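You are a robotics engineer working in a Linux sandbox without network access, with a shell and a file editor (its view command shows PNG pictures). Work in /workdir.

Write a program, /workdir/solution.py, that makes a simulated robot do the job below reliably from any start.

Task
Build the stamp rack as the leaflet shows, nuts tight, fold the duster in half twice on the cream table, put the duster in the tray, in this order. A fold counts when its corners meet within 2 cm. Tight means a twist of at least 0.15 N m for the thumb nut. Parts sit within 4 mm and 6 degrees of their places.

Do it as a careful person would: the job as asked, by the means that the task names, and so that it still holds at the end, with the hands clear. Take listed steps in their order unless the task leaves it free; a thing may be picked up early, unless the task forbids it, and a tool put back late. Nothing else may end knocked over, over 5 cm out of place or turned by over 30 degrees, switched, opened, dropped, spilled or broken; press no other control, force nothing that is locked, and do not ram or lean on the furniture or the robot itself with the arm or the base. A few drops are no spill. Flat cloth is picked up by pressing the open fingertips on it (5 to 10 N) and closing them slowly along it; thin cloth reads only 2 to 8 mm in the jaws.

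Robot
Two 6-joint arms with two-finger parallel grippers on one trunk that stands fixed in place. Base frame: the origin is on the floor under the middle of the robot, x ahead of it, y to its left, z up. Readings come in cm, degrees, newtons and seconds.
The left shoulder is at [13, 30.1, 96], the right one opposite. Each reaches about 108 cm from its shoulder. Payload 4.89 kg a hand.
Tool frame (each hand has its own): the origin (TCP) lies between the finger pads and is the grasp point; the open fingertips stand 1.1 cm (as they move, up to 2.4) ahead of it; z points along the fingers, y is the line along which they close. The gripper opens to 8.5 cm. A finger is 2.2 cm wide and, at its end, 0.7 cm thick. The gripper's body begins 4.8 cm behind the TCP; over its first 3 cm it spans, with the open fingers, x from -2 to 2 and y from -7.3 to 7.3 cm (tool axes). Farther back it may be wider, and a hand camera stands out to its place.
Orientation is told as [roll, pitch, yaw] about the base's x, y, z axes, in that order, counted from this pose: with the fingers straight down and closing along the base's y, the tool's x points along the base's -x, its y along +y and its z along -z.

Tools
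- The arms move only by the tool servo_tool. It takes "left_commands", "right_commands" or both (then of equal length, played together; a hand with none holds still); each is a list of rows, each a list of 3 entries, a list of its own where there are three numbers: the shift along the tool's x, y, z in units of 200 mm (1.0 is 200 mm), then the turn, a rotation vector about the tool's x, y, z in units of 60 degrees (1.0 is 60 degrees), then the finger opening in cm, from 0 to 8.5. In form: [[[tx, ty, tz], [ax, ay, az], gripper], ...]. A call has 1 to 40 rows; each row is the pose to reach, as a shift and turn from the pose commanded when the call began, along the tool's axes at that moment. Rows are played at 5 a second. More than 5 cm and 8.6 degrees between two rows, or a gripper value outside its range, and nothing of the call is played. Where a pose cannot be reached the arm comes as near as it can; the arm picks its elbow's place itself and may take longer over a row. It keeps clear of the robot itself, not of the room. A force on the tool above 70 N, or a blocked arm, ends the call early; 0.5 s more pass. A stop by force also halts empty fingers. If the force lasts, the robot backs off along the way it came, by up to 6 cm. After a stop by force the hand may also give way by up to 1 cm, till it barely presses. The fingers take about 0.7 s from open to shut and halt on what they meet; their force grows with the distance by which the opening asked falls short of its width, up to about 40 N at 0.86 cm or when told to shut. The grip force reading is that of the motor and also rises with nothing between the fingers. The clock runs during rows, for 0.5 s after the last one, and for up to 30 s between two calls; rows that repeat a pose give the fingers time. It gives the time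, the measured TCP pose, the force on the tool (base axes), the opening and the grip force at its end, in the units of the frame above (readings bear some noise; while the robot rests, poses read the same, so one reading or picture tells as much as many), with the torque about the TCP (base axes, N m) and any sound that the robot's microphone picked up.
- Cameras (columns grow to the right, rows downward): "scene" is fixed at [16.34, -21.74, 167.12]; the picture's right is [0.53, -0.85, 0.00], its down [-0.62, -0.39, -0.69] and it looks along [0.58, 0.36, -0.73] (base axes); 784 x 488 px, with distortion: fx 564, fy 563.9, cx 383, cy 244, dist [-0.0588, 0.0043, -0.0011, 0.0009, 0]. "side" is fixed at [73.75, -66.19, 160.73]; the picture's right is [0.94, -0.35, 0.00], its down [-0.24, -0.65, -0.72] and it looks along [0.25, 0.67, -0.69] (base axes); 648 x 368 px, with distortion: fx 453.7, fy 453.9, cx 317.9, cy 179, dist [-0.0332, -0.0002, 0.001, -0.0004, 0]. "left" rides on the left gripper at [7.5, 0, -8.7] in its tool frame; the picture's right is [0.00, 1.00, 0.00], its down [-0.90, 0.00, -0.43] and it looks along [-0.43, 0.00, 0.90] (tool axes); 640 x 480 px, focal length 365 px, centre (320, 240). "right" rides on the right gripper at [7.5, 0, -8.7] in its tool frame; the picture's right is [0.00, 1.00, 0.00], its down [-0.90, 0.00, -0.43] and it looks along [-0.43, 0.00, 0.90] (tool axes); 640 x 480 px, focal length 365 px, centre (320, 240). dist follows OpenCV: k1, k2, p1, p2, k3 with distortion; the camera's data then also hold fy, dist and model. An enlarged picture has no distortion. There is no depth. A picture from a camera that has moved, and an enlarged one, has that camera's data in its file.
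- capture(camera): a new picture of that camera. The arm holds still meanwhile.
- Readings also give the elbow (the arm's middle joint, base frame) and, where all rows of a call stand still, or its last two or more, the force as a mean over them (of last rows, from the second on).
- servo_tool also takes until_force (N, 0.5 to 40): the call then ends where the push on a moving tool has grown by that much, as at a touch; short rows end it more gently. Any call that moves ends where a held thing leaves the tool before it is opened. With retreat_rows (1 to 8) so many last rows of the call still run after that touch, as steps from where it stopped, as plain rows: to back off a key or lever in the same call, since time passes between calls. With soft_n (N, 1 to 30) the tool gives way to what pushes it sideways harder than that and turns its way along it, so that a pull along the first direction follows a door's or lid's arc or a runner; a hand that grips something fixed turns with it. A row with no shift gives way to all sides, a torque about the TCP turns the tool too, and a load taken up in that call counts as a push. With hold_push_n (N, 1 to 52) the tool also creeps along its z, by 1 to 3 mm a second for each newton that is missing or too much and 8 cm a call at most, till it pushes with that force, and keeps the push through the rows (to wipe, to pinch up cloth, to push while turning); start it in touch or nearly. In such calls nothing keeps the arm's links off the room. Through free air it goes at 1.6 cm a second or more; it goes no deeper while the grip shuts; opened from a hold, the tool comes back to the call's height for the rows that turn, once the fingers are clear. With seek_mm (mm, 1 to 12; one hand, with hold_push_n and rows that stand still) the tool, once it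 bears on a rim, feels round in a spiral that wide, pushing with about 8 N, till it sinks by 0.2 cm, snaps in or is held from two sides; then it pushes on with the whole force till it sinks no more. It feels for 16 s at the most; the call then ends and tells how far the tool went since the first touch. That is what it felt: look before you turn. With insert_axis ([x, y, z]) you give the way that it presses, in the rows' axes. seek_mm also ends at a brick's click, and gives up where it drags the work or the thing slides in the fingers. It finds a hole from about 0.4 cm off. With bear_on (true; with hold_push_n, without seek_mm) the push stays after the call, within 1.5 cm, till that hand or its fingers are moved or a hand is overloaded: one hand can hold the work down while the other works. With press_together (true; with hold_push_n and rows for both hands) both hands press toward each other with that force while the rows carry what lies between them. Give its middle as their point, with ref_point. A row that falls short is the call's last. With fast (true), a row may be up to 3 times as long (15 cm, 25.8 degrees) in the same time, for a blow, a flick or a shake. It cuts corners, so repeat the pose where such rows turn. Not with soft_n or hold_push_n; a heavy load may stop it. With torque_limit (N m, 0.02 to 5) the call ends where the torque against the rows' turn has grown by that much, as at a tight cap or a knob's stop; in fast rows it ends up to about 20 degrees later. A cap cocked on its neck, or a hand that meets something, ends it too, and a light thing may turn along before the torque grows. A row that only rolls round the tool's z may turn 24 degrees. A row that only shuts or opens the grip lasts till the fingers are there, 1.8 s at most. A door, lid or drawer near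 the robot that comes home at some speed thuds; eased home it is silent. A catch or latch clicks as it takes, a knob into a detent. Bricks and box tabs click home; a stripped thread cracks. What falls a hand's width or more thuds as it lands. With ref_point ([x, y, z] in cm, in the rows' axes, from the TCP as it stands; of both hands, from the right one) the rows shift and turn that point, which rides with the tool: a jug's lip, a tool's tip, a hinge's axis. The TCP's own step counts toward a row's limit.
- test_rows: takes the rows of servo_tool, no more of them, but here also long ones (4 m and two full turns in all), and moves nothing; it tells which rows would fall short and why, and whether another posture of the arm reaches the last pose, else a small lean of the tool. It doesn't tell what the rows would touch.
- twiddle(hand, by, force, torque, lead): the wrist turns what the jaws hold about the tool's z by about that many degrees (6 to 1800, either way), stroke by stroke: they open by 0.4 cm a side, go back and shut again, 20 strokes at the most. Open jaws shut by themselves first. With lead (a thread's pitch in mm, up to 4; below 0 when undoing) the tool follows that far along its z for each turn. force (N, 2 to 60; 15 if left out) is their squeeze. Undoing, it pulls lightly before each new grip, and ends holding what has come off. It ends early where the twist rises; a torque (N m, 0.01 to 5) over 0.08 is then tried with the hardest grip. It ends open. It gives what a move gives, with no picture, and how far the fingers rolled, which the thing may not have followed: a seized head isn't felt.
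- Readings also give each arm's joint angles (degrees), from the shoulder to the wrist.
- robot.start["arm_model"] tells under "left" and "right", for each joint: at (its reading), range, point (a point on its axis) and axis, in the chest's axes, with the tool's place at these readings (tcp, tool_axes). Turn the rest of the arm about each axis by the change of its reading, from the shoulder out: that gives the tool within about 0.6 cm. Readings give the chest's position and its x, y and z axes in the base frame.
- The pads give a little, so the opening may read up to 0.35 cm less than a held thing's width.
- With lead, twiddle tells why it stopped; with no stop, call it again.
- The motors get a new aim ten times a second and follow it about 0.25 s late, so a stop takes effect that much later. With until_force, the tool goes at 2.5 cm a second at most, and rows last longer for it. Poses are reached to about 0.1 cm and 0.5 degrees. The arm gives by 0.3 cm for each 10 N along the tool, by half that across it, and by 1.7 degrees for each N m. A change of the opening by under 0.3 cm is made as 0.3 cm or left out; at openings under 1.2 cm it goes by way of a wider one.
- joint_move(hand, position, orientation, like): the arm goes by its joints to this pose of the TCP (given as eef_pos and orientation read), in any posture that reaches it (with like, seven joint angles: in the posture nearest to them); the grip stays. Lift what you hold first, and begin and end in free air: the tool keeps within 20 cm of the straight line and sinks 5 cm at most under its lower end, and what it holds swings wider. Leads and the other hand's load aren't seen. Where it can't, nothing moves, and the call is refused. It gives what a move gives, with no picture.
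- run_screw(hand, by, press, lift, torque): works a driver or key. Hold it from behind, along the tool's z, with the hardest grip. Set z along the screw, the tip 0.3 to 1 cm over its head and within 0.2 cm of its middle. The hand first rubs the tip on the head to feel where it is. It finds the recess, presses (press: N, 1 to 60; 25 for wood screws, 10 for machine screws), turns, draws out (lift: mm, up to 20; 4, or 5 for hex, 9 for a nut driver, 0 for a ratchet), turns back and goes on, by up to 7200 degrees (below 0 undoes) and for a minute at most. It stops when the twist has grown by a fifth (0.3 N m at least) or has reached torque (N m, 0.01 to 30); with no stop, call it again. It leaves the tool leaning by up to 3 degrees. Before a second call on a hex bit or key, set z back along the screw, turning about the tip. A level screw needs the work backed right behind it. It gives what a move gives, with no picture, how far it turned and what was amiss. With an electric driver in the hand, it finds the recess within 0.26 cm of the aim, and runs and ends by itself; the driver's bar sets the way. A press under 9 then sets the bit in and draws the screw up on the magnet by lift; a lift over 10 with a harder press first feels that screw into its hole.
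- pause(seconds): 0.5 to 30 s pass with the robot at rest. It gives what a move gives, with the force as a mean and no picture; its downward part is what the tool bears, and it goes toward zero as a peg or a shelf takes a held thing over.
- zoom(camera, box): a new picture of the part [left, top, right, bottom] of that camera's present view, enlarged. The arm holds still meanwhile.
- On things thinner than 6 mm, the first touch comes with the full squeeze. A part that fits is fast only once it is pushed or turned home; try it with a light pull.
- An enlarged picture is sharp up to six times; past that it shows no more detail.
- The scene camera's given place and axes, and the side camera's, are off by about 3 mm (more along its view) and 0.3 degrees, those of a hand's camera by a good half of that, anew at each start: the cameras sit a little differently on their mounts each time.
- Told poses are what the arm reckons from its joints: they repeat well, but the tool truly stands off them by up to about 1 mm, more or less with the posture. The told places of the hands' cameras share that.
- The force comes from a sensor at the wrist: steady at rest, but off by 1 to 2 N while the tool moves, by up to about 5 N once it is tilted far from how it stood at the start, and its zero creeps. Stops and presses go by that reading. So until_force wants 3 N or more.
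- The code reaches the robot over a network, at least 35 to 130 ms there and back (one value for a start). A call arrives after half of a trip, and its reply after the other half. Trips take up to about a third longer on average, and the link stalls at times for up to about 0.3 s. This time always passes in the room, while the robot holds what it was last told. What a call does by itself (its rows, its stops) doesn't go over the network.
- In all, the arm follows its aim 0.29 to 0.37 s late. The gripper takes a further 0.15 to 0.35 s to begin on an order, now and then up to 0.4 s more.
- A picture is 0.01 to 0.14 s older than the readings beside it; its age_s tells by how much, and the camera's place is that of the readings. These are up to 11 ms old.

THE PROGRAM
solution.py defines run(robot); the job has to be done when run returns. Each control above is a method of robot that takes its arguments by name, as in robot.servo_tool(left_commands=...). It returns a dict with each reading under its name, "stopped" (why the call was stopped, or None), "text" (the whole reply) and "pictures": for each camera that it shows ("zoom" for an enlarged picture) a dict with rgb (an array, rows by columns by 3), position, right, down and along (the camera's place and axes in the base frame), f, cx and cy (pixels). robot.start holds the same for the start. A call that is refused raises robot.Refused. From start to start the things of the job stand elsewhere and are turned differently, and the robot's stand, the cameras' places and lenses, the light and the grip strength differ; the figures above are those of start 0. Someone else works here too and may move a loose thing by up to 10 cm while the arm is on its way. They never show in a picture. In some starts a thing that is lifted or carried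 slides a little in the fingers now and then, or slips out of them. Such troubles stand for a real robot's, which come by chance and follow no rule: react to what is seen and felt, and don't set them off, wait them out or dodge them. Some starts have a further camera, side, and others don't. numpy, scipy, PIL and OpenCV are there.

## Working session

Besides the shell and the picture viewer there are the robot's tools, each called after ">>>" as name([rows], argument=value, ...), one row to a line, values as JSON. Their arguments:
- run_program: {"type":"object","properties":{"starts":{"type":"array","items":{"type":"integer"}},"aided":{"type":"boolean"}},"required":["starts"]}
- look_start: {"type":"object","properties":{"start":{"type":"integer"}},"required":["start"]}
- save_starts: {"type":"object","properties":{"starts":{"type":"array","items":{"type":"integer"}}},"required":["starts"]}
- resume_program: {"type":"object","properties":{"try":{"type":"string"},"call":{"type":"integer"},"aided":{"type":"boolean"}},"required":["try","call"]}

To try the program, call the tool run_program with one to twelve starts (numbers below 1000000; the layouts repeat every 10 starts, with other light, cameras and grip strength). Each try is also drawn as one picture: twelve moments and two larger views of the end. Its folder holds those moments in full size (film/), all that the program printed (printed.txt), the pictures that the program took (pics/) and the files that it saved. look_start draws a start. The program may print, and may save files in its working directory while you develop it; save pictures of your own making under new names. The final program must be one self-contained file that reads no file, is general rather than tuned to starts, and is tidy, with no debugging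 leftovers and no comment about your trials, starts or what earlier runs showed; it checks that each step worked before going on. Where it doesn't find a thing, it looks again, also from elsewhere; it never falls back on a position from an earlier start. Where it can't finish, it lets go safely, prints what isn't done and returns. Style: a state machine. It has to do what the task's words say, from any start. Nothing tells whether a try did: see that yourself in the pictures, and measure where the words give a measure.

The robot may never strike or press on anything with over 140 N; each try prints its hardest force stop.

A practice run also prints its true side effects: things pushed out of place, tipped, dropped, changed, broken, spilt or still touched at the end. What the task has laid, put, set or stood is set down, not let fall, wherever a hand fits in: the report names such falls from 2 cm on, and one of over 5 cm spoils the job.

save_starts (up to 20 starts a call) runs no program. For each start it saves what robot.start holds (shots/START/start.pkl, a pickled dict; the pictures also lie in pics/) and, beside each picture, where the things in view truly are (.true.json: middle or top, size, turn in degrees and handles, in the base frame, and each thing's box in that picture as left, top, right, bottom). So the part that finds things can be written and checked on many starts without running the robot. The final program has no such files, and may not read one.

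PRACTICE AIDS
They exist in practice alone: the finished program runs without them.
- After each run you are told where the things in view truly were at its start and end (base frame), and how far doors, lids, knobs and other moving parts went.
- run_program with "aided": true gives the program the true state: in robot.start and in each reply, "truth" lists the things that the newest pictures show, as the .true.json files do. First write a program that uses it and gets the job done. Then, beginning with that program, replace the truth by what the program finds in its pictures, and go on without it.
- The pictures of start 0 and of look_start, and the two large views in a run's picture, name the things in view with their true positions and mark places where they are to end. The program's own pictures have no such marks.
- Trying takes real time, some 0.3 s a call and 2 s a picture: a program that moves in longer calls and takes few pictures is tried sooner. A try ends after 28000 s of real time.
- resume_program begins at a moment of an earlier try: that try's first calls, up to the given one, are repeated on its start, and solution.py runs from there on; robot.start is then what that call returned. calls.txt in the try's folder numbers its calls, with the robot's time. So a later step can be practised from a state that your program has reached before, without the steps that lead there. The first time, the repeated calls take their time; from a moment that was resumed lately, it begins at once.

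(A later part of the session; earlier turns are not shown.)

>>> run_program(starts=[110,111,112,113,114,115,116,117,118,119], aided=true)

```text
start 110: the program ran to its end; ended at 456 s after 219 calls; force stops 0; side effects: duster is still touched; picture: runs/039_start110/film.png
truly, at the start (base frame, cm): stamp rack base middle [90.7, 48.0, 75.1], turned -90.0 degrees; small ink pad middle [90.5, 68.0, 74.8], turned -90.0 degrees; rack post middle [81.5, 69.0, 80.0], turned -90.0 degrees; rack post middle [81.5, 51.0, 80.0], turned -90.0 degrees; slotted bar middle [67.5, 60.0, 76.9], turned -90.0 degrees; round stamp middle [80.5, 60.0, 78.5], turned -90.0 degrees; round stamp middle [73.7, 43.9, 76.9], turned -76.0 degrees; round stamp middle [80.5, 64.6, 78.5], turned -90.0 degrees; thumb nut middle [83.6, 73.4, 74.7], turned -115.0 degrees; thumb nut middle [62.2, 51.2, 74.7], turned -169.0 degrees; stamp knob middle [87.6, 62.7, 75.1], turned -34.0 degrees; stamp knob middle [74.0, 60.0, 76.7], turned 90.0 degrees; stamp knob middle [76.1, 52.8, 76.7], turned -120.0 degrees; duster middle [82.4, 24.0, 75.9], its own corners [[76.5, 17.2, 74.1], [73.1, 26.1, 75.0], [86.7, 27.1, 74.1], [90.4, 15.4, 74.1]], 32% lying open; cream table top [98.5, 29.0, 74.0], turned -90.0 degrees; duster tray top [82.2, -10.0, 74.4], turned -65.0 degrees
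truly, at the end (base frame, cm): stamp rack base middle [90.7, 48.0, 75.1], turned -90.0 degrees; small ink pad middle [90.5, 68.0, 74.8], turned -90.0 degrees; rack post middle [81.5, 69.0, 80.0], turned -90.0 degrees; rack post middle [81.5, 51.0, 80.0], turned -90.0 degrees; slotted bar middle [67.5, 60.0, 76.9], turned -90.0 degrees; round stamp middle [80.5, 60.0, 78.5], turned -90.0 degrees; round stamp middle [66.4, 83.7, 76.9], turned -79.0 degrees; round stamp middle [80.5, 64.6, 78.5], turned -90.0 degrees; thumb nut middle [83.6, 73.4, 74.7], turned -115.0 degrees; thumb nut middle [62.2, 51.2, 74.7], turned -169.0 degrees; stamp knob middle [87.6, 62.7, 75.1], turned -34.0 degrees; stamp knob middle [74.0, 60.0, 76.7], turned 90.0 degrees; stamp knob middle [76.1, 52.8, 76.7], turned -120.0 degrees; duster middle [70.9, 27.1, 74.2], its own corners [[58.9, 45.1, 74.6], [59.1, 10.2, 74.1], [82.9, 9.5, 75.1], [83.3, 43.7, 75.0]], 99% lying open; cream table top [98.5, 29.0, 74.0], turned -90.0 degrees; duster tray top [83.6, -9.6, 74.4], turned -70.0 degrees
[22 31s] >> view 0 269 20.7x17.5 [ 9.6 12.3 13.7 14.  14.2 20.4]
[109 214s] >> catch_corner: the duster does not hang by a corner
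[115 232s] >> view 0 183 18.0x13.1 [ 5.1  5.2  7.6  7.9 12.3 15.4]
[186 387s] >> view 0 671 36.2x20.3 [15.1 16.5 34.  35.3 36.5 39.5]
[204 427s] >> view 24 836 35.9x24.3 [23.4 23.7 33.5 34.9 40.1 42.9]
[214 447s] >> smoothed 24 839 35.8x24.5 [23.8 24.4 34.2 34.9 41.3 42.9]
[219 456s] >> LIMIT
[219 456s] >> END real 1151 pics 64

start 111: the program ran to its end; ended at 419 s after 198 calls; force stops 0; side effects: duster is still touched; picture: runs/039_start111/film.png
truly, at the start (base frame, cm): stamp rack base middle [95.4, 47.2, 75.1], turned -90.0 degrees; small ink pad middle [97.6, 65.9, 74.8], turned -70.0 degrees; rack post middle [86.5, 64.0, 80.0], turned -90.0 degrees; rack post middle [86.5, 46.0, 80.0], turned -90.0 degrees; slotted bar middle [72.5, 55.0, 76.9], turned -90.0 degrees; round stamp middle [85.5, 55.0, 78.5], turned -90.0 degrees; round stamp middle [78.8, 63.8, 78.5], turned 44.0 degrees; round stamp middle [85.5, 59.6, 78.5], turned -90.0 degrees; thumb nut middle [74.1, 39.8, 74.7], turned 69.0 degrees; thumb nut middle [85.4, 39.1, 74.7], turned -44.0 degrees; stamp knob middle [97.0, 71.2, 75.1], turned 21.0 degrees; stamp knob middle [79.0, 55.0, 76.7], turned 90.0 degrees; stamp knob middle [65.2, 52.0, 75.1], turned -142.0 degrees; duster middle [83.2, 11.2, 75.8], its own corners [[77.2, 2.0, 74.1], [75.5, 13.2, 75.9], [88.6, 15.6, 74.1], [93.4, 7.1, 74.4]], 29% lying open; cream table top [103.5, 24.0, 74.0], turned -90.0 degrees; duster tray top [81.7, -15.4, 74.4], turned -84.0 degrees
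truly, at the end (base frame, cm): stamp rack base middle [95.4, 47.2, 75.1], turned -90.0 degrees; small ink pad middle [97.6, 65.9, 74.8], turned -70.0 degrees; rack post middle [86.5, 64.0, 80.0], turned -90.0 degrees; rack post middle [86.5, 46.0, 80.0], turned -90.0 degrees; slotted bar middle [72.5, 55.0, 76.9], turned -90.0 degrees; round stamp middle [85.5, 55.0, 78.5], turned -90.0 degrees; round stamp middle [78.8, 63.8, 78.5], turned 44.0 degrees; round stamp middle [85.5, 59.6, 78.5], turned -90.0 degrees; thumb nut middle [78.4, 34.1, 74.7], turned 132.0 degrees; thumb nut middle [75.3, 78.8, 74.7], turned -137.0 degrees; stamp knob middle [97.0, 71.2, 75.1], turned 21.0 degrees; stamp knob middle [79.0, 55.0, 76.7], turned 90.0 degrees; stamp knob middle [65.2, 52.0, 75.1], turned -142.0 degrees; duster middle [77.7, 11.8, 121.3], its own corners [[74.6, 4.8, 117.0], [79.0, 19.0, 117.8], [81.3, 11.1, 109.2], [76.9, 14.5, 109.7]], 13% lying open; cream table top [103.5, 24.0, 74.0], turned -90.0 degrees; duster tray top [81.7, -15.3, 74.4], turned -84.0 degrees
[27 49s] >> view 0 236 19.1x17.3 [ 9.8 11.5 13.4 17.  17.7 19. ]
[78 150s] >> find_long_edge: the doubled duster does not show its two free corners
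[84 169s] >> view 0 176 15.8x13.0 [ 0.7  7.9  8.3  8.3 13.9 14.1]
[178 374s] >> find_long_edge: the doubled duster does not show its two free corners
[184 393s] >> view 0 157 18.6x12.6 [ 2.7  7.  10.2 11.  15.9 16.1]
[198 419s] >> LIMIT
[198 419s] >> END real 1155 pics 57

start 112: the program ran to its end; ended at 280 s after 136 calls; force stops 0; side effects: none; picture: runs/039_start112/film.png
truly, at the start (base frame, cm): stamp rack base middle [94.9, 41.6, 75.1], turned -91.0 degrees; small ink pad middle [89.6, 62.4, 74.8], turned -101.0 degrees; rack post middle [81.5, 64.0, 80.0], turned -90.0 degrees; rack post middle [81.5, 46.0, 80.0], turned -90.0 degrees; slotted bar middle [67.5, 55.0, 76.9], turned -90.0 degrees; round stamp middle [80.5, 55.0, 78.5], turned -90.0 degrees; round stamp middle [86.8, 53.0, 75.4], turned -180.0 degrees; round stamp middle [80.5, 59.6, 78.5], turned -90.0 degrees; thumb nut middle [71.3, 68.7, 75.2], turned 179.0 degrees; thumb nut middle [88.4, 72.0, 74.7], turned -73.0 degrees; stamp knob middle [76.8, 43.4, 76.7], turned 3.0 degrees; stamp knob middle [74.0, 55.0, 76.7], turned 90.0 degrees; stamp knob middle [60.2, 53.9, 75.1], turned 81.0 degrees; duster middle [86.0, 9.7, 76.0], its own corners [[78.9, 2.6, 74.1], [79.4, 14.1, 76.5], [92.1, 12.5, 74.1], [92.6, 1.4, 74.2]], 29% lying open; cream table top [98.5, 24.0, 74.0], turned -90.0 degrees; duster tray top [77.7, -13.9, 74.4], turned -51.0 degrees
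truly, at the end (base frame, cm): stamp rack base middle [94.9, 41.6, 75.1], turned -91.0 degrees; small ink pad middle [89.6, 62.4, 74.8], turned -101.0 degrees; rack post middle [81.5, 64.0, 80.0], turned -90.0 degrees; rack post middle [81.5, 46.0, 80.0], turned -90.0 degrees; slotted bar middle [67.5, 55.0, 76.9], turned -90.0 degrees; round stamp middle [80.5, 55.0, 78.5], turned -90.0 degrees; round stamp middle [86.8, 53.0, 75.4], turned -180.0 degrees; round stamp middle [80.5, 59.6, 78.5], turned -90.0 degrees; thumb nut middle [71.3, 68.7, 75.2], turned 179.0 degrees; thumb nut middle [88.4, 72.0, 74.7], turned -73.0 degrees; stamp knob middle [76.8, 43.4, 76.7], turned 3.0 degrees; stamp knob middle [74.0, 55.0, 76.7], turned 90.0 degrees; stamp knob middle [60.2, 53.9, 75.1], turned 81.0 degrees; duster middle [78.6, -11.7, 74.8], its own corners [[81.0, -21.3, 74.8], [80.8, -21.8, 74.7], [80.7, -21.7, 74.5], [80.8, -21.6, 75.0]], 27% lying open; cream table top [98.5, 24.0, 74.0], turned -90.0 degrees; duster tray top [77.7, -13.9, 74.4], turned -51.0 degrees
[17 17s] >> view 0 237 18.9x16.5 [11.1 11.8 13.  13.8 16.5 18.5]
[76 151s] >> view 24 837 35.4x24.4 [24.3 24.5 35.1 35.2 42.6 43. ]
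[86 171s] >> smoothed 24 838 35.3x24.5 [24.3 24.6 35.  35.2 42.6 43. ]
[103 214s] >> strip 420 35.8x12.5 [ 0.5  0.8 35.2 35.2 35.4 35.4]
[119 246s] >> packet 217 17.8x12.9 [0.3 0.3 0.3 0.3 0.3 0.6]
[135 278s] >> tray 211 17.5x12.6 [0.2 0.4 0.4 0.5 0.5 0.6]
[136 280s] >> The job is done.
[136 280s] >> END real 663 pics 43

start 113: the program ran to its end; ended at 433 s after 214 calls; force stops 0; side effects: duster is still touched; picture: runs/039_start113/film.png
truly, at the start (base frame, cm): stamp rack base middle [98.6, 39.3, 75.1], turned -97.0 degrees; small ink pad middle [95.9, 57.0, 74.8], turned -95.0 degrees; rack post middle [86.5, 59.0, 80.0], turned -90.0 degrees; rack post middle [86.5, 41.0, 80.0], turned -90.0 degrees; slotted bar middle [72.5, 50.0, 76.9], turned -90.0 degrees; round stamp middle [85.5, 50.0, 78.5], turned -90.0 degrees; round stamp middle [75.9, 35.8, 76.9], turned -66.0 degrees; round stamp middle [85.5, 54.6, 78.5], turned -90.0 degrees; thumb nut middle [88.6, 34.5, 74.7], turned 10.0 degrees; thumb nut middle [79.2, 63.9, 75.2], turned -6.0 degrees; stamp knob middle [82.5, 31.0, 75.1], turned 129.0 degrees; stamp knob middle [79.0, 50.0, 76.7], turned 90.0 degrees; stamp knob middle [94.5, 63.5, 75.1], turned 15.0 degrees; duster middle [92.5, 12.8, 75.7], its own corners [[87.4, 2.7, 74.1], [84.5, 14.2, 76.2], [95.0, 18.3, 74.1], [104.7, 8.1, 74.5]], 36% lying open; cream table top [103.5, 19.0, 74.0], turned -90.0 degrees; duster tray top [85.1, -16.9, 74.4], turned -79.0 degrees
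truly, at the end (base frame, cm): stamp rack base middle [98.6, 39.3, 75.1], turned -97.0 degrees; small ink pad middle [95.9, 57.0, 74.8], turned -95.0 degrees; rack post middle [86.5, 59.0, 80.0], turned -90.0 degrees; rack post middle [86.5, 41.0, 80.0], turned -90.0 degrees; slotted bar middle [72.5, 50.0, 76.9], turned -90.0 degrees; round stamp middle [85.5, 50.0, 78.5], turned -90.0 degrees; round stamp middle [71.6, 74.3, 76.9], turned -154.0 degrees; round stamp middle [85.5, 54.6, 78.5], turned -90.0 degrees; thumb nut middle [75.9, 74.0, 74.7], turned -76.0 degrees; thumb nut middle [79.2, 63.9, 75.2], turned -6.0 degrees; stamp knob middle [79.3, 74.1, 75.1], turned 126.0 degrees; stamp knob middle [79.0, 50.0, 76.7], turned 90.0 degrees; stamp knob middle [94.5, 63.5, 75.1], turned 15.0 degrees; duster middle [73.8, 6.6, 119.2], its own corners [[76.1, 7.3, 99.6], [79.5, 7.3, 128.1], [76.5, 10.6, 132.1], [78.3, 9.8, 103.8]], 10% lying open; cream table top [103.5, 19.0, 74.0], turned -90.0 degrees; duster tray top [82.4, 1.6, 74.4], turned -105.0 degrees
[32 58s] >> view 0 289 21.4x19.3 [11.5 12.  14.1 17.4 18.1 21.2]
[91 185s] >> view 24 855 35.6x24.9 [24.4 24.7 35.3 35.7 43.1 43.2]
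[101 204s] >> smoothed 24 854 35.6x24.8 [24.4 24.8 35.3 35.7 43.1 43.2]
[118 241s] >> strip 422 35.9x12.5 [ 0.5  0.8 35.4 35.4 35.7 35.7]
[134 272s] >> packet 220 18.0x12.9 [0.4 0.5 0.6 0.6 0.7 0.8]
[141 285s] >> stow: the duster's corners do not all lie together
[147 303s] >> view 0 147 15.9x12.6 [0.8 1.2 1.3 1.4 2.6 2.6]
[214 433s] >> LIMIT
[214 433s] >> END real 1151 pics 60

start 114: the program ran to its end; ended at 327 s after 160 calls; force stops 0; side effects: none; picture: runs/039_start114/film.png
truly, at the start (base frame, cm): stamp rack base middle [95.8, 41.4, 75.1], turned -93.0 degrees; small ink pad middle [98.2, 61.9, 74.8], turned -83.0 degrees; rack post middle [86.5, 59.0, 80.0], turned -90.0 degrees; rack post middle [86.5, 41.0, 80.0], turned -90.0 degrees; slotted bar middle [72.5, 50.0, 76.9], turned -90.0 degrees; round stamp middle [85.5, 50.0, 78.5], turned -90.0 degrees; round stamp middle [99.4, 65.4, 76.4], turned 156.0 degrees; round stamp middle [85.5, 54.6, 78.5], turned -90.0 degrees; thumb nut middle [82.4, 41.0, 76.3], turned 107.0 degrees; thumb nut middle [64.9, 44.5, 74.7], turned -92.0 degrees; stamp knob middle [87.4, 36.5, 75.1], turned -120.0 degrees; stamp knob middle [79.0, 50.0, 76.7], turned 90.0 degrees; stamp knob middle [72.8, 29.5, 75.2], turned -137.0 degrees; duster middle [86.4, 9.7, 75.6], its own corners [[81.6, 0.6, 74.1], [77.9, 10.7, 74.1], [91.4, 14.9, 74.1], [97.9, 7.7, 74.4]], 33% lying open; cream table top [103.5, 19.0, 74.0], turned -90.0 degrees; duster tray top [86.6, -19.5, 74.4], turned -107.0 degrees
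truly, at the end (base frame, cm): stamp rack base middle [95.8, 41.4, 75.1], turned -93.0 degrees; small ink pad middle [98.2, 61.9, 74.8], turned -83.0 degrees; rack post middle [86.5, 59.0, 80.0], turned -90.0 degrees; rack post middle [86.5, 41.0, 80.0], turned -90.0 degrees; slotted bar middle [72.5, 50.0, 76.9], turned -90.0 degrees; round stamp middle [85.5, 50.0, 78.5], turned -90.0 degrees; round stamp middle [99.4, 65.4, 76.4], turned 156.0 degrees; round stamp middle [85.5, 54.6, 78.5], turned -90.0 degrees; thumb nut middle [82.4, 41.0, 76.3], turned 107.0 degrees; thumb nut middle [64.9, 44.5, 74.7], turned -92.0 degrees; stamp knob middle [71.8, 73.8, 75.1], turned 146.0 degrees; stamp knob middle [79.0, 50.0, 76.7], turned 90.0 degrees; stamp knob middle [75.7, 73.1, 75.2], turned -139.0 degrees; duster middle [89.4, -19.3, 74.9], its own corners [[81.3, -25.6, 74.6], [81.1, -25.0, 75.3], [81.3, -25.6, 75.5], [81.4, -24.9, 74.5]], 26% lying open; cream table top [103.5, 19.0, 74.0], turned -90.0 degrees; duster tray top [86.6, -19.5, 74.4], turned -107.0 degrees
[27 47s] >> view 0 269 20.6x19.0 [ 9.7 10.8 14.1 17.3 17.8 20.2]
[100 198s] >> view 24 842 35.9x24.6 [23.7 23.8 33.9 35.4 40.7 43.3]
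[110 217s] >> smoothed 24 844 35.7x24.8 [23.8 24.7 34.5 35.5 41.7 43.4]
[127 259s] >> strip 427 36.2x12.5 [ 0.8  1.1 34.5 35.2 35.3 36. ]
[143 290s] >> packet 219 18.1x12.8 [0.8 0.8 0.9 1.  1.1 1.3]
[159 324s] >> tray 212 17.8x12.7 [0.7 0.7 0.9 0.9 0.9 1.2]
[160 327s] >> The job is done.
[160 327s] >> END real 772 pics 47

start 115: the program ran to its end; ended at 317 s after 160 calls; force stops 0; side effects: none; picture: runs/039_start115/film.png
truly, at the start (base frame, cm): stamp rack base middle [91.3, 39.4, 75.1], turned -89.0 degrees; small ink pad middle [92.0, 58.9, 74.8], turned -76.0 degrees; rack post middle [81.5, 59.0, 80.0], turned -90.0 degrees; rack post middle [81.5, 41.0, 80.0], turned -90.0 degrees; slotted bar middle [67.5, 50.0, 76.9], turned -90.0 degrees; round stamp middle [80.5, 50.0, 78.5], turned -90.0 degrees; round stamp middle [85.2, 36.6, 75.6], turned -54.0 degrees; round stamp middle [80.5, 54.6, 78.5], turned -90.0 degrees; thumb nut middle [73.3, 64.3, 74.7], turned 36.0 degrees; thumb nut middle [95.7, 61.8, 74.7], turned -127.0 degrees; stamp knob middle [74.6, 31.4, 75.1], turned 179.0 degrees; stamp knob middle [74.0, 50.0, 76.7], turned 90.0 degrees; stamp knob middle [90.6, 52.9, 75.1], turned 164.0 degrees; duster middle [81.3, 7.0, 75.7], its own corners [[70.6, 1.3, 74.1], [73.6, 13.3, 75.0], [87.1, 8.0, 74.1], [81.7, -0.1, 76.6]], 34% lying open; cream table top [98.5, 19.0, 74.0], turned -90.0 degrees; duster tray top [78.1, -20.2, 74.4], turned -84.0 degrees
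truly, at the end (base frame, cm): stamp rack base middle [92.1, 39.6, 75.1], turned -88.0 degrees; small ink pad middle [92.0, 58.9, 74.8], turned -76.0 degrees; rack post middle [81.5, 59.0, 80.0], turned -90.0 degrees; rack post middle [81.5, 41.0, 80.0], turned -90.0 degrees; slotted bar middle [67.5, 50.0, 76.9], turned -90.0 degrees; round stamp middle [80.5, 50.0, 78.5], turned -90.0 degrees; round stamp middle [86.1, 37.0, 75.6], turned -42.0 degrees; round stamp middle [80.5, 54.6, 78.5], turned -90.0 degrees; thumb nut middle [73.3, 64.3, 74.7], turned 36.0 degrees; thumb nut middle [95.7, 61.8, 74.7], turned -127.0 degrees; stamp knob middle [70.6, 73.8, 75.1], turned 172.0 degrees; stamp knob middle [74.0, 50.0, 76.7], turned 90.0 degrees; stamp knob middle [90.6, 52.9, 75.1], turned 164.0 degrees; duster middle [80.5, -19.5, 74.8], its own corners [[76.1, -28.5, 74.5], [75.6, -28.3, 75.1], [76.0, -28.5, 74.8], [75.7, -28.7, 74.6]], 26% lying open; cream table top [98.5, 19.0, 74.0], turned -90.0 degrees; duster tray top [78.1, -20.2, 74.4], turned -84.0 degrees
[27 44s] >> view 0 269 19.8x18.8 [10.1 11.5 12.4 14.5 15.7 17.8]
[100 198s] >> view 24 852 35.6x24.7 [23.9 24.4 34.5 35.8 41.7 43.5]
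[110 216s] >> smoothed 24 852 35.5x24.7 [24.3 24.4 34.9 35.8 42.3 43.5]
[127 251s] >> strip 420 36.0x12.4 [ 0.3  0.6 35.7 35.7 35.7 35.7]
[143 281s] >> packet 217 17.7x12.7 [0.4 0.5 0.5 0.7 0.8 1. ]
[159 314s] >> tray 213 17.5x12.7 [0.3 0.4 0.5 0.5 0.6 0.8]
[160 317s] >> The job is done.
[160 317s] >> END real 735 pics 47

start 116: the program ran to its end; ended at 378 s after 181 calls; force stops 0; side effects: none; picture: runs/039_start116/film.png
truly, at the start (base frame, cm): stamp rack base middle [92.4, 40.3, 75.1], turned -77.0 degrees; small ink pad middle [91.9, 64.5, 74.8], turned -65.0 degrees; rack post middle [81.5, 64.0, 80.0], turned -90.0 degrees; rack post middle [81.5, 46.0, 80.0], turned -90.0 degrees; slotted bar middle [67.5, 55.0, 76.9], turned -90.0 degrees; round stamp middle [80.5, 55.0, 78.5], turned -90.0 degrees; round stamp middle [69.5, 72.3, 76.9], turned 36.0 degrees; round stamp middle [80.5, 59.6, 78.5], turned -90.0 degrees; thumb nut middle [75.0, 64.5, 76.3], turned 90.0 degrees; thumb nut middle [77.7, 35.4, 74.7], turned -25.0 degrees; stamp knob middle [76.5, 72.7, 75.1], turned 9.0 degrees; stamp knob middle [74.0, 55.0, 76.7], turned 90.0 degrees; stamp knob middle [90.6, 69.9, 75.2], turned -154.0 degrees; duster middle [83.9, 16.7, 75.8], its own corners [[79.1, 6.0, 74.1], [74.8, 15.0, 74.7], [89.9, 22.7, 74.1], [93.0, 15.7, 74.1]], 31% lying open; cream table top [98.5, 24.0, 74.0], turned -90.0 degrees; duster tray top [78.1, -15.1, 74.4], turned -103.0 degrees
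truly, at the end (base frame, cm): stamp rack base middle [92.4, 40.3, 75.1], turned -77.0 degrees; small ink pad middle [91.9, 64.5, 74.8], turned -65.0 degrees; rack post middle [81.5, 64.0, 80.0], turned -90.0 degrees; rack post middle [81.5, 46.0, 80.0], turned -90.0 degrees; slotted bar middle [67.5, 55.0, 76.9], turned -90.0 degrees; round stamp middle [80.5, 55.0, 78.5], turned -90.0 degrees; round stamp middle [69.5, 72.3, 76.9], turned 36.0 degrees; round stamp middle [80.5, 59.6, 78.5], turned -90.0 degrees; thumb nut middle [75.0, 64.5, 76.3], turned 90.0 degrees; thumb nut middle [66.3, 79.2, 74.7], turned -23.0 degrees; stamp knob middle [76.5, 72.7, 75.1], turned 9.0 degrees; stamp knob middle [74.0, 55.0, 76.7], turned 90.0 degrees; stamp knob middle [90.6, 69.9, 75.2], turned -154.0 degrees; duster middle [80.9, -15.1, 74.8], its own corners [[74.7, -22.7, 74.8], [73.5, -22.6, 74.6], [73.6, -22.4, 74.5], [74.2, -22.6, 75.5]], 26% lying open; cream table top [98.5, 24.0, 74.0], turned -90.0 degrees; duster tray top [78.1, -15.1, 74.4], turned -103.0 degrees
[22 31s] >> view 0 264 21.5x18.2 [ 7.7 10.  16.9 17.  18.2 19.9]
[121 247s] >> view 24 836 35.7x24.7 [23.8 24.7 35.  35.7 42.5 43.2]
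[131 269s] >> smoothed 24 836 35.7x24.7 [24.  24.7 35.  35.7 42.5 43.3]
[148 310s] >> strip 422 35.8x12.5 [ 0.6  0.7 35.5 35.5 35.7 35.7]
[164 342s] >> packet 218 17.8x12.8 [0.3 0.7 0.8 0.9 1.  1.1]
[180 375s] >> tray 216 17.6x12.8 [0.2 0.9 1.1 1.2 1.2 1.2]
[181 378s] >> The job is done.
[181 378s] >> END real 868 pics 53

start 117: the program ran to its end; ended at 510 s after 243 calls; force stops 0; side effects: duster is still touched; picture: runs/039_start117/film.png
truly, at the start (base frame, cm): stamp rack base middle [91.1, 51.8, 75.1], turned -93.0 degrees; small ink pad middle [90.8, 69.1, 74.8], turned -94.0 degrees; rack post middle [81.5, 69.0, 80.0], turned -90.0 degrees; rack post middle [81.5, 51.0, 80.0], turned -90.0 degrees; slotted bar middle [67.5, 60.0, 76.9], turned -90.0 degrees; round stamp middle [80.5, 60.0, 78.5], turned -90.0 degrees; round stamp middle [61.3, 59.9, 76.9], turned 66.0 degrees; round stamp middle [80.5, 64.6, 78.5], turned -90.0 degrees; thumb nut middle [93.1, 76.1, 74.7], turned 141.0 degrees; thumb nut middle [82.5, 54.9, 76.3], turned 74.0 degrees; stamp knob middle [78.8, 43.3, 75.1], turned 36.0 degrees; stamp knob middle [74.0, 60.0, 76.7], turned 90.0 degrees; stamp knob middle [77.8, 77.2, 75.1], turned -104.0 degrees; duster middle [85.2, 24.9, 75.8], its own corners [[79.4, 17.8, 74.1], [76.5, 26.5, 74.6], [91.5, 30.0, 74.1], [90.5, 14.0, 74.1]], 33% lying open; cream table top [98.5, 29.0, 74.0], turned -90.0 degrees; duster tray top [80.0, -9.5, 74.4], turned -87.0 degrees
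truly, at the end (base frame, cm): stamp rack base middle [91.1, 51.8, 75.1], turned -93.0 degrees; small ink pad middle [90.8, 69.1, 74.8], turned -94.0 degrees; rack post middle [81.5, 69.0, 80.0], turned -90.0 degrees; rack post middle [81.5, 51.0, 80.0], turned -90.0 degrees; slotted bar middle [67.5, 60.0, 76.9], turned -90.0 degrees; round stamp middle [80.5, 60.0, 78.5], turned -90.0 degrees; round stamp middle [61.3, 59.9, 76.9], turned 66.0 degrees; round stamp middle [80.5, 64.6, 78.5], turned -90.0 degrees; thumb nut middle [93.1, 76.1, 74.7], turned 141.0 degrees; thumb nut middle [82.5, 54.9, 76.3], turned 74.0 degrees; stamp knob middle [66.5, 84.0, 75.1], turned 33.0 degrees; stamp knob middle [74.0, 60.0, 76.7], turned 90.0 degrees; stamp knob middle [77.8, 77.2, 75.1], turned -104.0 degrees; duster middle [78.4, 19.4, 75.5], its own corners [[75.6, 29.2, 74.7], [77.1, 16.6, 74.5], [69.6, 26.6, 75.3], [82.4, 27.4, 75.2]], 26% lying open; cream table top [98.5, 29.0, 74.0], turned -90.0 degrees; duster tray top [80.1, -9.8, 74.4], turned -87.0 degrees
[125 255s] >> packet 231 19.0x13.0 [1.3 1.6 2.6 3.3 3.3 3.5]
[132 267s] >> stow: the duster's corners do not all lie together
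[140 288s] >> view 0 180 18.3x15.3 [ 6.7  8.9  9.7 11.6 15.1 18.5]
[173 348s] >> find_long_edge: the duster is not in the fingers
[179 368s] >> view 0 215 19.0x16.5 [ 0.5  6.5  7.  11.  15.4 16. ]
[232 477s] >> find_long_edge: the doubled duster does not show its two free corners
[238 496s] >> view 0 237 19.2x16.1 [ 5.3  7.1 11.8 12.  12.5 12.6]
[243 510s] >> LIMIT
[243 510s] >> END real 1157 pics 68

start 118: the program ran to its end; ended at 351 s after 175 calls; force stops 1, the hardest at 70 N; side effects: none; picture: runs/039_start118/film.png
truly, at the start (base frame, cm): stamp rack base middle [94.6, 53.1, 75.1], turned -90.0 degrees; small ink pad middle [90.1, 70.1, 74.8], turned -88.0 degrees; rack post middle [81.5, 74.0, 80.0], turned -90.0 degrees; rack post middle [81.5, 56.0, 80.0], turned -90.0 degrees; slotted bar middle [67.5, 65.0, 76.9], turned -90.0 degrees; round stamp middle [80.5, 65.0, 78.5], turned -90.0 degrees; round stamp middle [76.0, 50.6, 76.9], turned -86.0 degrees; round stamp middle [80.5, 69.6, 78.5], turned -90.0 degrees; thumb nut middle [91.9, 79.8, 74.7], turned -64.0 degrees; thumb nut middle [60.9, 66.4, 74.7], turned 48.0 degrees; stamp knob middle [68.1, 79.3, 75.1], turned 76.0 degrees; stamp knob middle [74.0, 65.0, 76.7], turned 90.0 degrees; stamp knob middle [84.4, 82.6, 75.1], turned -4.0 degrees; duster middle [78.7, 22.1, 76.0], its own corners [[72.4, 17.9, 74.1], [71.4, 27.4, 75.8], [83.4, 24.0, 74.1], [86.2, 13.7, 74.1]], 31% lying open; cream table top [98.5, 34.0, 74.0], turned -90.0 degrees; duster tray top [76.2, -5.1, 74.4], turned -70.0 degrees
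truly, at the end (base frame, cm): stamp rack base middle [94.6, 53.1, 75.1], turned -90.0 degrees; small ink pad middle [90.1, 70.1, 74.8], turned -88.0 degrees; rack post middle [81.5, 74.0, 80.0], turned -90.0 degrees; rack post middle [81.5, 56.0, 80.0], turned -90.0 degrees; slotted bar middle [67.5, 65.0, 76.9], turned -90.0 degrees; round stamp middle [80.5, 65.0, 78.5], turned -90.0 degrees; round stamp middle [66.5, 88.8, 76.9], turned -174.0 degrees; round stamp middle [80.5, 69.6, 78.5], turned -90.0 degrees; thumb nut middle [91.9, 79.8, 74.7], turned -64.0 degrees; thumb nut middle [60.9, 66.4, 74.7], turned 48.0 degrees; stamp knob middle [68.1, 79.3, 75.1], turned 76.0 degrees; stamp knob middle [74.0, 65.0, 76.7], turned 90.0 degrees; stamp knob middle [84.4, 82.6, 75.1], turned -4.0 degrees; duster middle [78.3, -3.6, 74.9], its own corners [[76.2, -13.2, 74.9], [75.9, -14.1, 74.8], [75.8, -13.5, 74.5], [76.8, -12.9, 75.2]], 27% lying open; cream table top [98.5, 34.0, 74.0], turned -90.0 degrees; duster tray top [76.2, -5.1, 74.4], turned -70.0 degrees
[58 99s] >> view 0 185 21.2x12.3 [ 3.3  4.2  5.2 14.7 16.3 19.8]
[115 223s] >> view 23 814 35.1x24.5 [21.6 24.7 34.  35.3 41.1 42. ]
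[125 242s] >> smoothed 23 812 34.9x24.6 [21.7 24.8 33.7 35.4 41.2 42. ]
[142 284s] >> strip 427 37.5x12.6 [ 0.7  1.7 34.7 35.2 35.2 35.7]
[142 284s] >> WOULD FAIL  (37.5 by 12.6 cm)
[158 316s] >> packet 218 17.8x12.9 [0.5 0.6 0.7 1.1 1.1 1.5]
[174 349s] >> tray 217 17.8x12.8 [0.6 0.7 0.7 1.  1.4 1.6]
[175 351s] >> The job is done.
[175 351s] >> END real 855 pics 53

start 119: the program ran to its end; ended at 300 s after 146 calls; force stops 0; side effects: none; picture: runs/039_start119/film.png
truly, at the start (base frame, cm): stamp rack base middle [93.0, 42.6, 75.1], turned -104.0 degrees; small ink pad middle [90.2, 64.2, 74.8], turned -74.0 degrees; rack post middle [81.5, 64.0, 80.0], turned -90.0 degrees; rack post middle [81.5, 46.0, 80.0], turned -90.0 degrees; slotted bar middle [67.5, 55.0, 76.9], turned -90.0 degrees; round stamp middle [80.5, 55.0, 78.5], turned -90.0 degrees; round stamp middle [74.0, 39.4, 76.9], turned 53.0 degrees; round stamp middle [80.5, 59.6, 78.5], turned -90.0 degrees; thumb nut middle [77.6, 65.6, 76.3], turned 49.0 degrees; thumb nut middle [88.7, 73.3, 74.7], turned 46.0 degrees; stamp knob middle [81.2, 37.2, 75.1], turned 55.0 degrees; stamp knob middle [74.0, 55.0, 76.7], turned 90.0 degrees; stamp knob middle [99.5, 67.4, 75.1], turned -52.0 degrees; duster middle [86.3, 14.2, 75.4], its own corners [[81.3, 7.6, 74.1], [78.2, 16.0, 76.4], [91.8, 19.6, 74.1], [96.5, 11.1, 74.1]], 32% lying open; cream table top [98.5, 24.0, 74.0], turned -90.0 degrees; duster tray top [81.6, -14.4, 74.4], turned -73.0 degrees
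truly, at the end (base frame, cm): stamp rack base middle [93.0, 42.6, 75.1], turned -104.0 degrees; small ink pad middle [90.2, 64.2, 74.8], turned -74.0 degrees; rack post middle [81.5, 64.0, 80.0], turned -90.0 degrees; rack post middle [81.5, 46.0, 80.0], turned -90.0 degrees; slotted bar middle [67.5, 55.0, 76.9], turned -90.0 degrees; round stamp middle [80.5, 55.0, 78.5], turned -90.0 degrees; round stamp middle [66.4, 79.1, 76.9], turned -33.0 degrees; round stamp middle [80.5, 59.6, 78.5], turned -90.0 degrees; thumb nut middle [77.6, 65.6, 76.3], turned 49.0 degrees; thumb nut middle [88.7, 73.3, 74.7], turned 46.0 degrees; stamp knob middle [76.3, 41.7, 75.1], turned -68.0 degrees; stamp knob middle [74.0, 55.0, 76.7], turned 90.0 degrees; stamp knob middle [99.5, 67.4, 75.1], turned -52.0 degrees; duster middle [84.7, -12.5, 74.8], its own corners [[82.4, -22.3, 74.5], [82.8, -22.4, 75.7], [82.0, -22.4, 75.1], [82.2, -22.5, 74.6]], 26% lying open; cream table top [98.5, 24.0, 74.0], turned -90.0 degrees; duster tray top [81.6, -14.4, 74.4], turned -73.0 degrees
[27 47s] >> view 0 262 20.4x18.0 [ 9.2  9.7 14.3 15.6 15.9 19.1]
[86 170s] >> view 24 848 36.1x24.6 [23.5 24.7 35.5 35.7 42.9 43. ]
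[96 192s] >> smoothed 24 851 36.2x24.9 [24.2 24.8 35.4 35.4 42.8 43.3]
[113 233s] >> strip 419 35.9x12.4 [ 1.   1.2 35.5 35.6 35.8 35.9]
[129 264s] >> packet 220 18.0x13.0 [0.7 0.9 1.2 1.2 1.3 1.5]
[145 297s] >> tray 213 17.6x12.8 [0.3 0.5 0.7 1.  1.3 1.3]
[146 300s] >> The job is done.
[146 300s] >> END real 737 pics 43
```

```bash
cd /workdir; cp -r src tmp/src039; for s in 2 3 4 5 6 7 8 9; do echo "--- 11$s"; grep -E 'ends|clamped' runs/039_start11$s/log.txt | cut -c1-100 | tr '\n' ' '; echo;  grep -B1 -E '>> (strip|packet)' runs/039_start11$s/log.txt | grep '#' | cut -c1-150; done; grep -v carry runs/039_start118/log.txt | sed -n '10,60p' | cut -c1-170
```

```text
--- 112
[103 214s] ends [-1.   -2.15] [107 224s] clamped 0 0.24 [6.3 0.8 7.2] [125 258s] clamped 0 0.44 [ 0.7 -0.2  9.2] 
[103 214s] #20 area 420 35.8x12.5 ([[56.4, 39.6, 74.1], [57.7, 4.4, 74.4], [58.0, 4.2, 74.1], [57.0, 39.6, 73.6]], 0.49)
[119 246s] #25 area 217 17.8x12.9 ([[57.9, 4.0, 74.4], [57.7, 4.0, 74.2], [58.0, 3.9, 74.1], [57.6, 3.9, 74.5]], 0.26)
--- 113
[118 241s] ends [-1.19 -1.8 ] [122 251s] clamped 0 0.28 [7.8 0.9 0.4] [140 285s] clamped 0 0.40 [1.2 0.8 5.3] 
[118 241s] #20 area 422 35.9x12.5 ([[62.9, -1.1, 74.1], [62.1, 34.6, 73.5], [61.6, 34.6, 73.4], [62.2, -0.8, 74.4]], 0.49)
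[134 272s] #25 area 220 18.0x12.9 ([[62.9, -1.0, 74.1], [62.4, -1.3, 74.7], [62.6, -1.5, 74.4], [62.4, -0.9, 74.3]], 0.27)
--- 114
[127 259s] ends [-1.19 -1.84] [131 268s] clamped 0 0.28 [5.6 2.4 3. ] [149 302s] clamped 0 0.48 [-2.1  0.9  6.2] 
[127 259s] #23 area 427 36.2x12.5 ([[62.4, -1.6, 74.3], [61.7, 33.6, 73.7], [62.4, 34.4, 73.7], [62.6, -0.9, 73.9]], 0.49)
[143 290s] #28 area 219 18.1x12.8 ([[62.6, -1.7, 74.1], [62.1, -1.1, 74.8], [62.7, -1.8, 74.9], [62.7, -0.9, 73.9]], 0.26)
--- 115
[127 251s] ends [-1.37 -1.28] [131 260s] clamped 0 0.32 [3.8 1.2 3.2] [149 294s] clamped 0 0.48 [1.9 2.5 9.2] 
[127 251s] #23 area 420 36.0x12.4 ([[57.8, -2.9, 74.0], [57.4, 32.8, 73.8], [57.6, 32.8, 74.0], [57.2, -2.9, 74.1]], 0.49)
[143 281s] #28 area 217 17.7x12.7 ([[57.9, -3.1, 74.1], [57.0, -3.0, 74.6], [57.7, -3.2, 74.4], [57.2, -3.2, 74.2]], 0.26)
--- 116
[148 310s] ends [-1.09 -1.32] [152 320s] clamped 0 0.43 [ 7.2 -2.2  1.3] [170 354s] clamped 0 0.43 [ 3.3 -2.2  6.9] 
[148 310s] #28 area 422 35.8x12.5 ([[57.0, 37.9, 74.5], [57.2, 2.4, 74.6], [57.5, 2.4, 74.1], [57.4, 38.1, 73.9]], 0.49)
[164 342s] #33 area 218 17.8x12.8 ([[58.3, 2.3, 74.4], [57.2, 2.1, 74.2], [57.5, 2.2, 74.1], [57.4, 2.1, 74.9]], 0.25)
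--- 117
[109 224s] ends [ 0.67 -0.99] [113 233s] clamped 5 0.24 [ 6.1 -1.1 -0.4] [131 267s] clamped 0 0.19 [ 4.4 -0.7  4.7] 
[109 224s] #20 area 383 35.8x11.7 ([[58.0, 42.3, 74.8], [60.7, 8.1, 74.3], [59.4, 6.8, 74.1], [57.5, 42.6, 73.6]], 0.45)
[125 255s] #25 area 231 19.0x13.0 ([[59.6, 7.5, 75.1], [60.0, 5.1, 74.3], [58.5, 4.5, 74.1], [58.4, 7.7, 75.5]], 0.26)
--- 118
[142 284s] ends [-1.37 -2.09] [146 293s] clamped 30 3.78 [ 2.1 -0.5 -0.1] [164 328s] clamped 0 0.61 [2.8 0.  4.7] 
[142 284s] #28 area 427 37.5x12.6 ([[56.6, 48.4, 74.4], [57.4, 13.2, 74.3], [57.9, 13.7, 74.1], [58.2, 48.9, 74.9]], 0.49)
[158 316s] #33 area 218 17.8x12.9 ([[57.5, 13.6, 74.4], [56.8, 12.8, 74.2], [57.3, 13.2, 74.1], [58.0, 13.4, 74.9]], 0.26)
--- 119
[113 233s] ends [-1.09 -1.59] [117 243s] clamped 0 1.28 [ 7.5 -0.4  0.2] [135 277s] clamped 0 0.48 [2.4 0.  5.1] 
[113 233s] #20 area 419 35.9x12.4 ([[58.3, 2.7, 74.1], [57.7, 38.6, 72.6], [56.8, 38.5, 73.4], [57.4, 3.0, 74.2]], 0.49)
[129 264s] #25 area 220 18.0x13.0 ([[58.2, 2.8, 74.1], [57.8, 2.7, 75.2], [57.0, 3.4, 74.7], [57.3, 3.1, 74.1]], 0.27)
[24 36s] #2 area 182 18.8x18.1 ([[72.4, 17.9, 74.1], [71.4, 27.4, 75.8], [83.4, 24.0, 74.1], [86.2, 13.7, 74.1]], 0.31)
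[26 39s] touch left [-0.9 -0.3  1. ] [ 0.04 -0.1   0.01] [0.02 0.03 0.11] [-0.09  0.05  0.  ]
[27 43s] pinched left 0.64 [-1.7 -1.6  8.2] [74.67 25.45 76.83] 0
[29 46s] == catch_corner
[31 49s] hang left [3, 14, 21, 29]
[33 53s] #3 - ([[73.6, 27.9, 110.1], [73.4, 25.8, 132.3], [72.1, 26.2, 116.8], [69.7, 15.5, 103.2]], 0.14)
[35 55s] #4 - ([[73.7, 27.9, 110.0], [73.4, 25.8, 132.3], [72.2, 26.2, 116.8], [69.6, 15.5, 103.1]], 0.14)
[37 57s] #5 - ([[73.7, 27.9, 110.1], [73.4, 25.8, 132.3], [72.2, 26.2, 116.8], [69.6, 15.5, 103.2]], 0.14)
[39 62s] caught 0.16 27.28
[42 68s] == catch_corner
[44 70s] hang right [2, 18, 31, 38]
[46 75s] #6 - ([[74.1, 24.2, 113.3], [64.1, 27.7, 94.3], [74.2, 27.3, 100.7], [71.8, 21.7, 131.3]], 0.14)
[48 77s] #7 - ([[74.1, 24.5, 113.3], [63.4, 26.9, 94.3], [74.1, 27.8, 100.7], [71.8, 21.8, 131.3]], 0.15)
[50 80s] #8 - ([[74.1, 24.5, 113.3], [63.4, 26.8, 94.3], [73.9, 27.8, 100.7], [71.8, 21.8, 131.3]], 0.14)
[50 80s] >> catch_corner: the hand cannot get at the duster's lowest tip
[50 80s] == set_duster_down
[54 93s] == inspect_duster
[56 97s] #9 area 156 15.6x14.1 ([[76.6, 27.9, 74.9], [65.3, 39.6, 74.2], [77.2, 31.0, 74.1], [80.6, 27.1, 74.1]], 0.22)
[58 99s] #10 area 185 21.2x12.3 ([[76.6, 27.9, 74.9], [65.3, 39.6, 74.2], [77.2, 31.0, 74.1], [80.6, 27.1, 74.1]], 0.22)
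[58 99s] >> view 0 185 21.2x12.3 [ 3.3  4.2  5.2 14.7 16.3 19.8]
[58 99s] == lift_duster
[60 103s] #11 area 119 13.7x12.8 ([[76.6, 27.9, 74.9], [65.3, 39.6, 74.2], [77.2, 31.0, 74.1], [80.6, 27.1, 74.1]], 0.22)
[62 106s] touch left [ 0.3 -0.8  1.6] [0.12 0.1  0.01] [ 0.03 -0.   -0.06] [ 0. -0.  0.]
[63 111s] pinched left 0.29 [-1.5 -0.8  7.5] [80.55 29.68 76.56] 0
[65 115s] == catch_corner
[67 119s] hang left [2, 12, 28, 32]
[69 123s] #12 - ([[72.8, 22.4, 119.4], [67.5, 18.3, 99.2], [73.6, 20.0, 103.2], [72.7, 24.7, 130.5]], 0.15)
[71 125s] #13 - ([[72.8, 22.4, 119.4], [67.4, 18.2, 99.3], [73.7, 19.9, 103.3], [72.7, 24.7, 130.5]], 0.15)
[73 127s] #14 - ([[72.9, 22.4, 119.4], [67.4, 18.0, 99.3], [73.8, 19.8, 103.3], [72.7, 24.7, 130.5]], 0.15)
[75 132s] caught 0.16 30.84
[78 138s] == catch_corner
[80 140s] hang right [2, 20, 28, 37]
[82 145s] #15 - ([[73.4, 19.4, 103.2], [71.7, 21.0, 131.2], [76.8, 24.7, 111.7], [65.9, 26.9, 95.0]], 0.16)
[84 148s] #16 - ([[73.2, 19.4, 103.2], [71.7, 21.0, 131.2], [76.7, 24.8, 111.7], [65.9, 27.1, 95.0]], 0.16)
[86 150s] #17 - ([[73.2, 19.3, 103.2], [71.7, 20.9, 131.2], [76.7, 24.7, 111.7], [66.0, 27.1, 95.0]], 0.16)
[88 155s] caught 0.26 35.47
[88 155s] == find_long_edge
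[90 165s] taut 41.92 1.25 41.71
[91 166s] last 23.00 2.80
[97 182s] #18 area 504 42.0x21.5 ([[68.1, 37.4, 74.2], [86.3, 10.8, 74.1], [65.0, 23.3, 74.2], [81.5, 50.7, 79.6]], 0.56)
[98 182s] hems 3.66 151.01
[98 182s] #19 - ([[68.1, 37.4, 74.2], [86.3, 10.8, 74.1], [65.0, 23.3, 74.2], [81.5, 50.7, 79.6]], 0.56)
[98 182s] == spread
[100 187s] #20 area 215 23.0x16.6 ([[68.1, 37.4, 74.2], [86.3, 10.8, 74.1], [65.0, 23.3, 74.2], [81.5, 50.7, 79.6]], 0.56)
[102 189s] touch right [-0.5 -2.2  4. ] [ 0.15 -0.02  0.01] [ 0.05  0.04 -0.05] [ 0.26 -1.58  0.  ]
[103 194s] pinched right 0.16 [-2.  -0.8  7.6] [68.06 24.04 76.66] 2
[106 203s] taut 34.69 1.70 34.40
[107 204s] last 25.50 1.20
[111 217s] == inspect_duster
[113 221s] #21 area 683 36.2x20.6 ([[65.7, 51.7, 74.2], [61.2, 16.7, 74.2], [85.8, 14.8, 74.1], [87.0, 48.7, 75.8]], 0.96)
[115 223s] #22 area 814 35.1x24.5 ([[65.7, 51.7, 74.2], [61.2, 16.7, 74.2], [85.8, 14.8, 74.1], [87.0, 48.7, 75.8]], 0.96)
```

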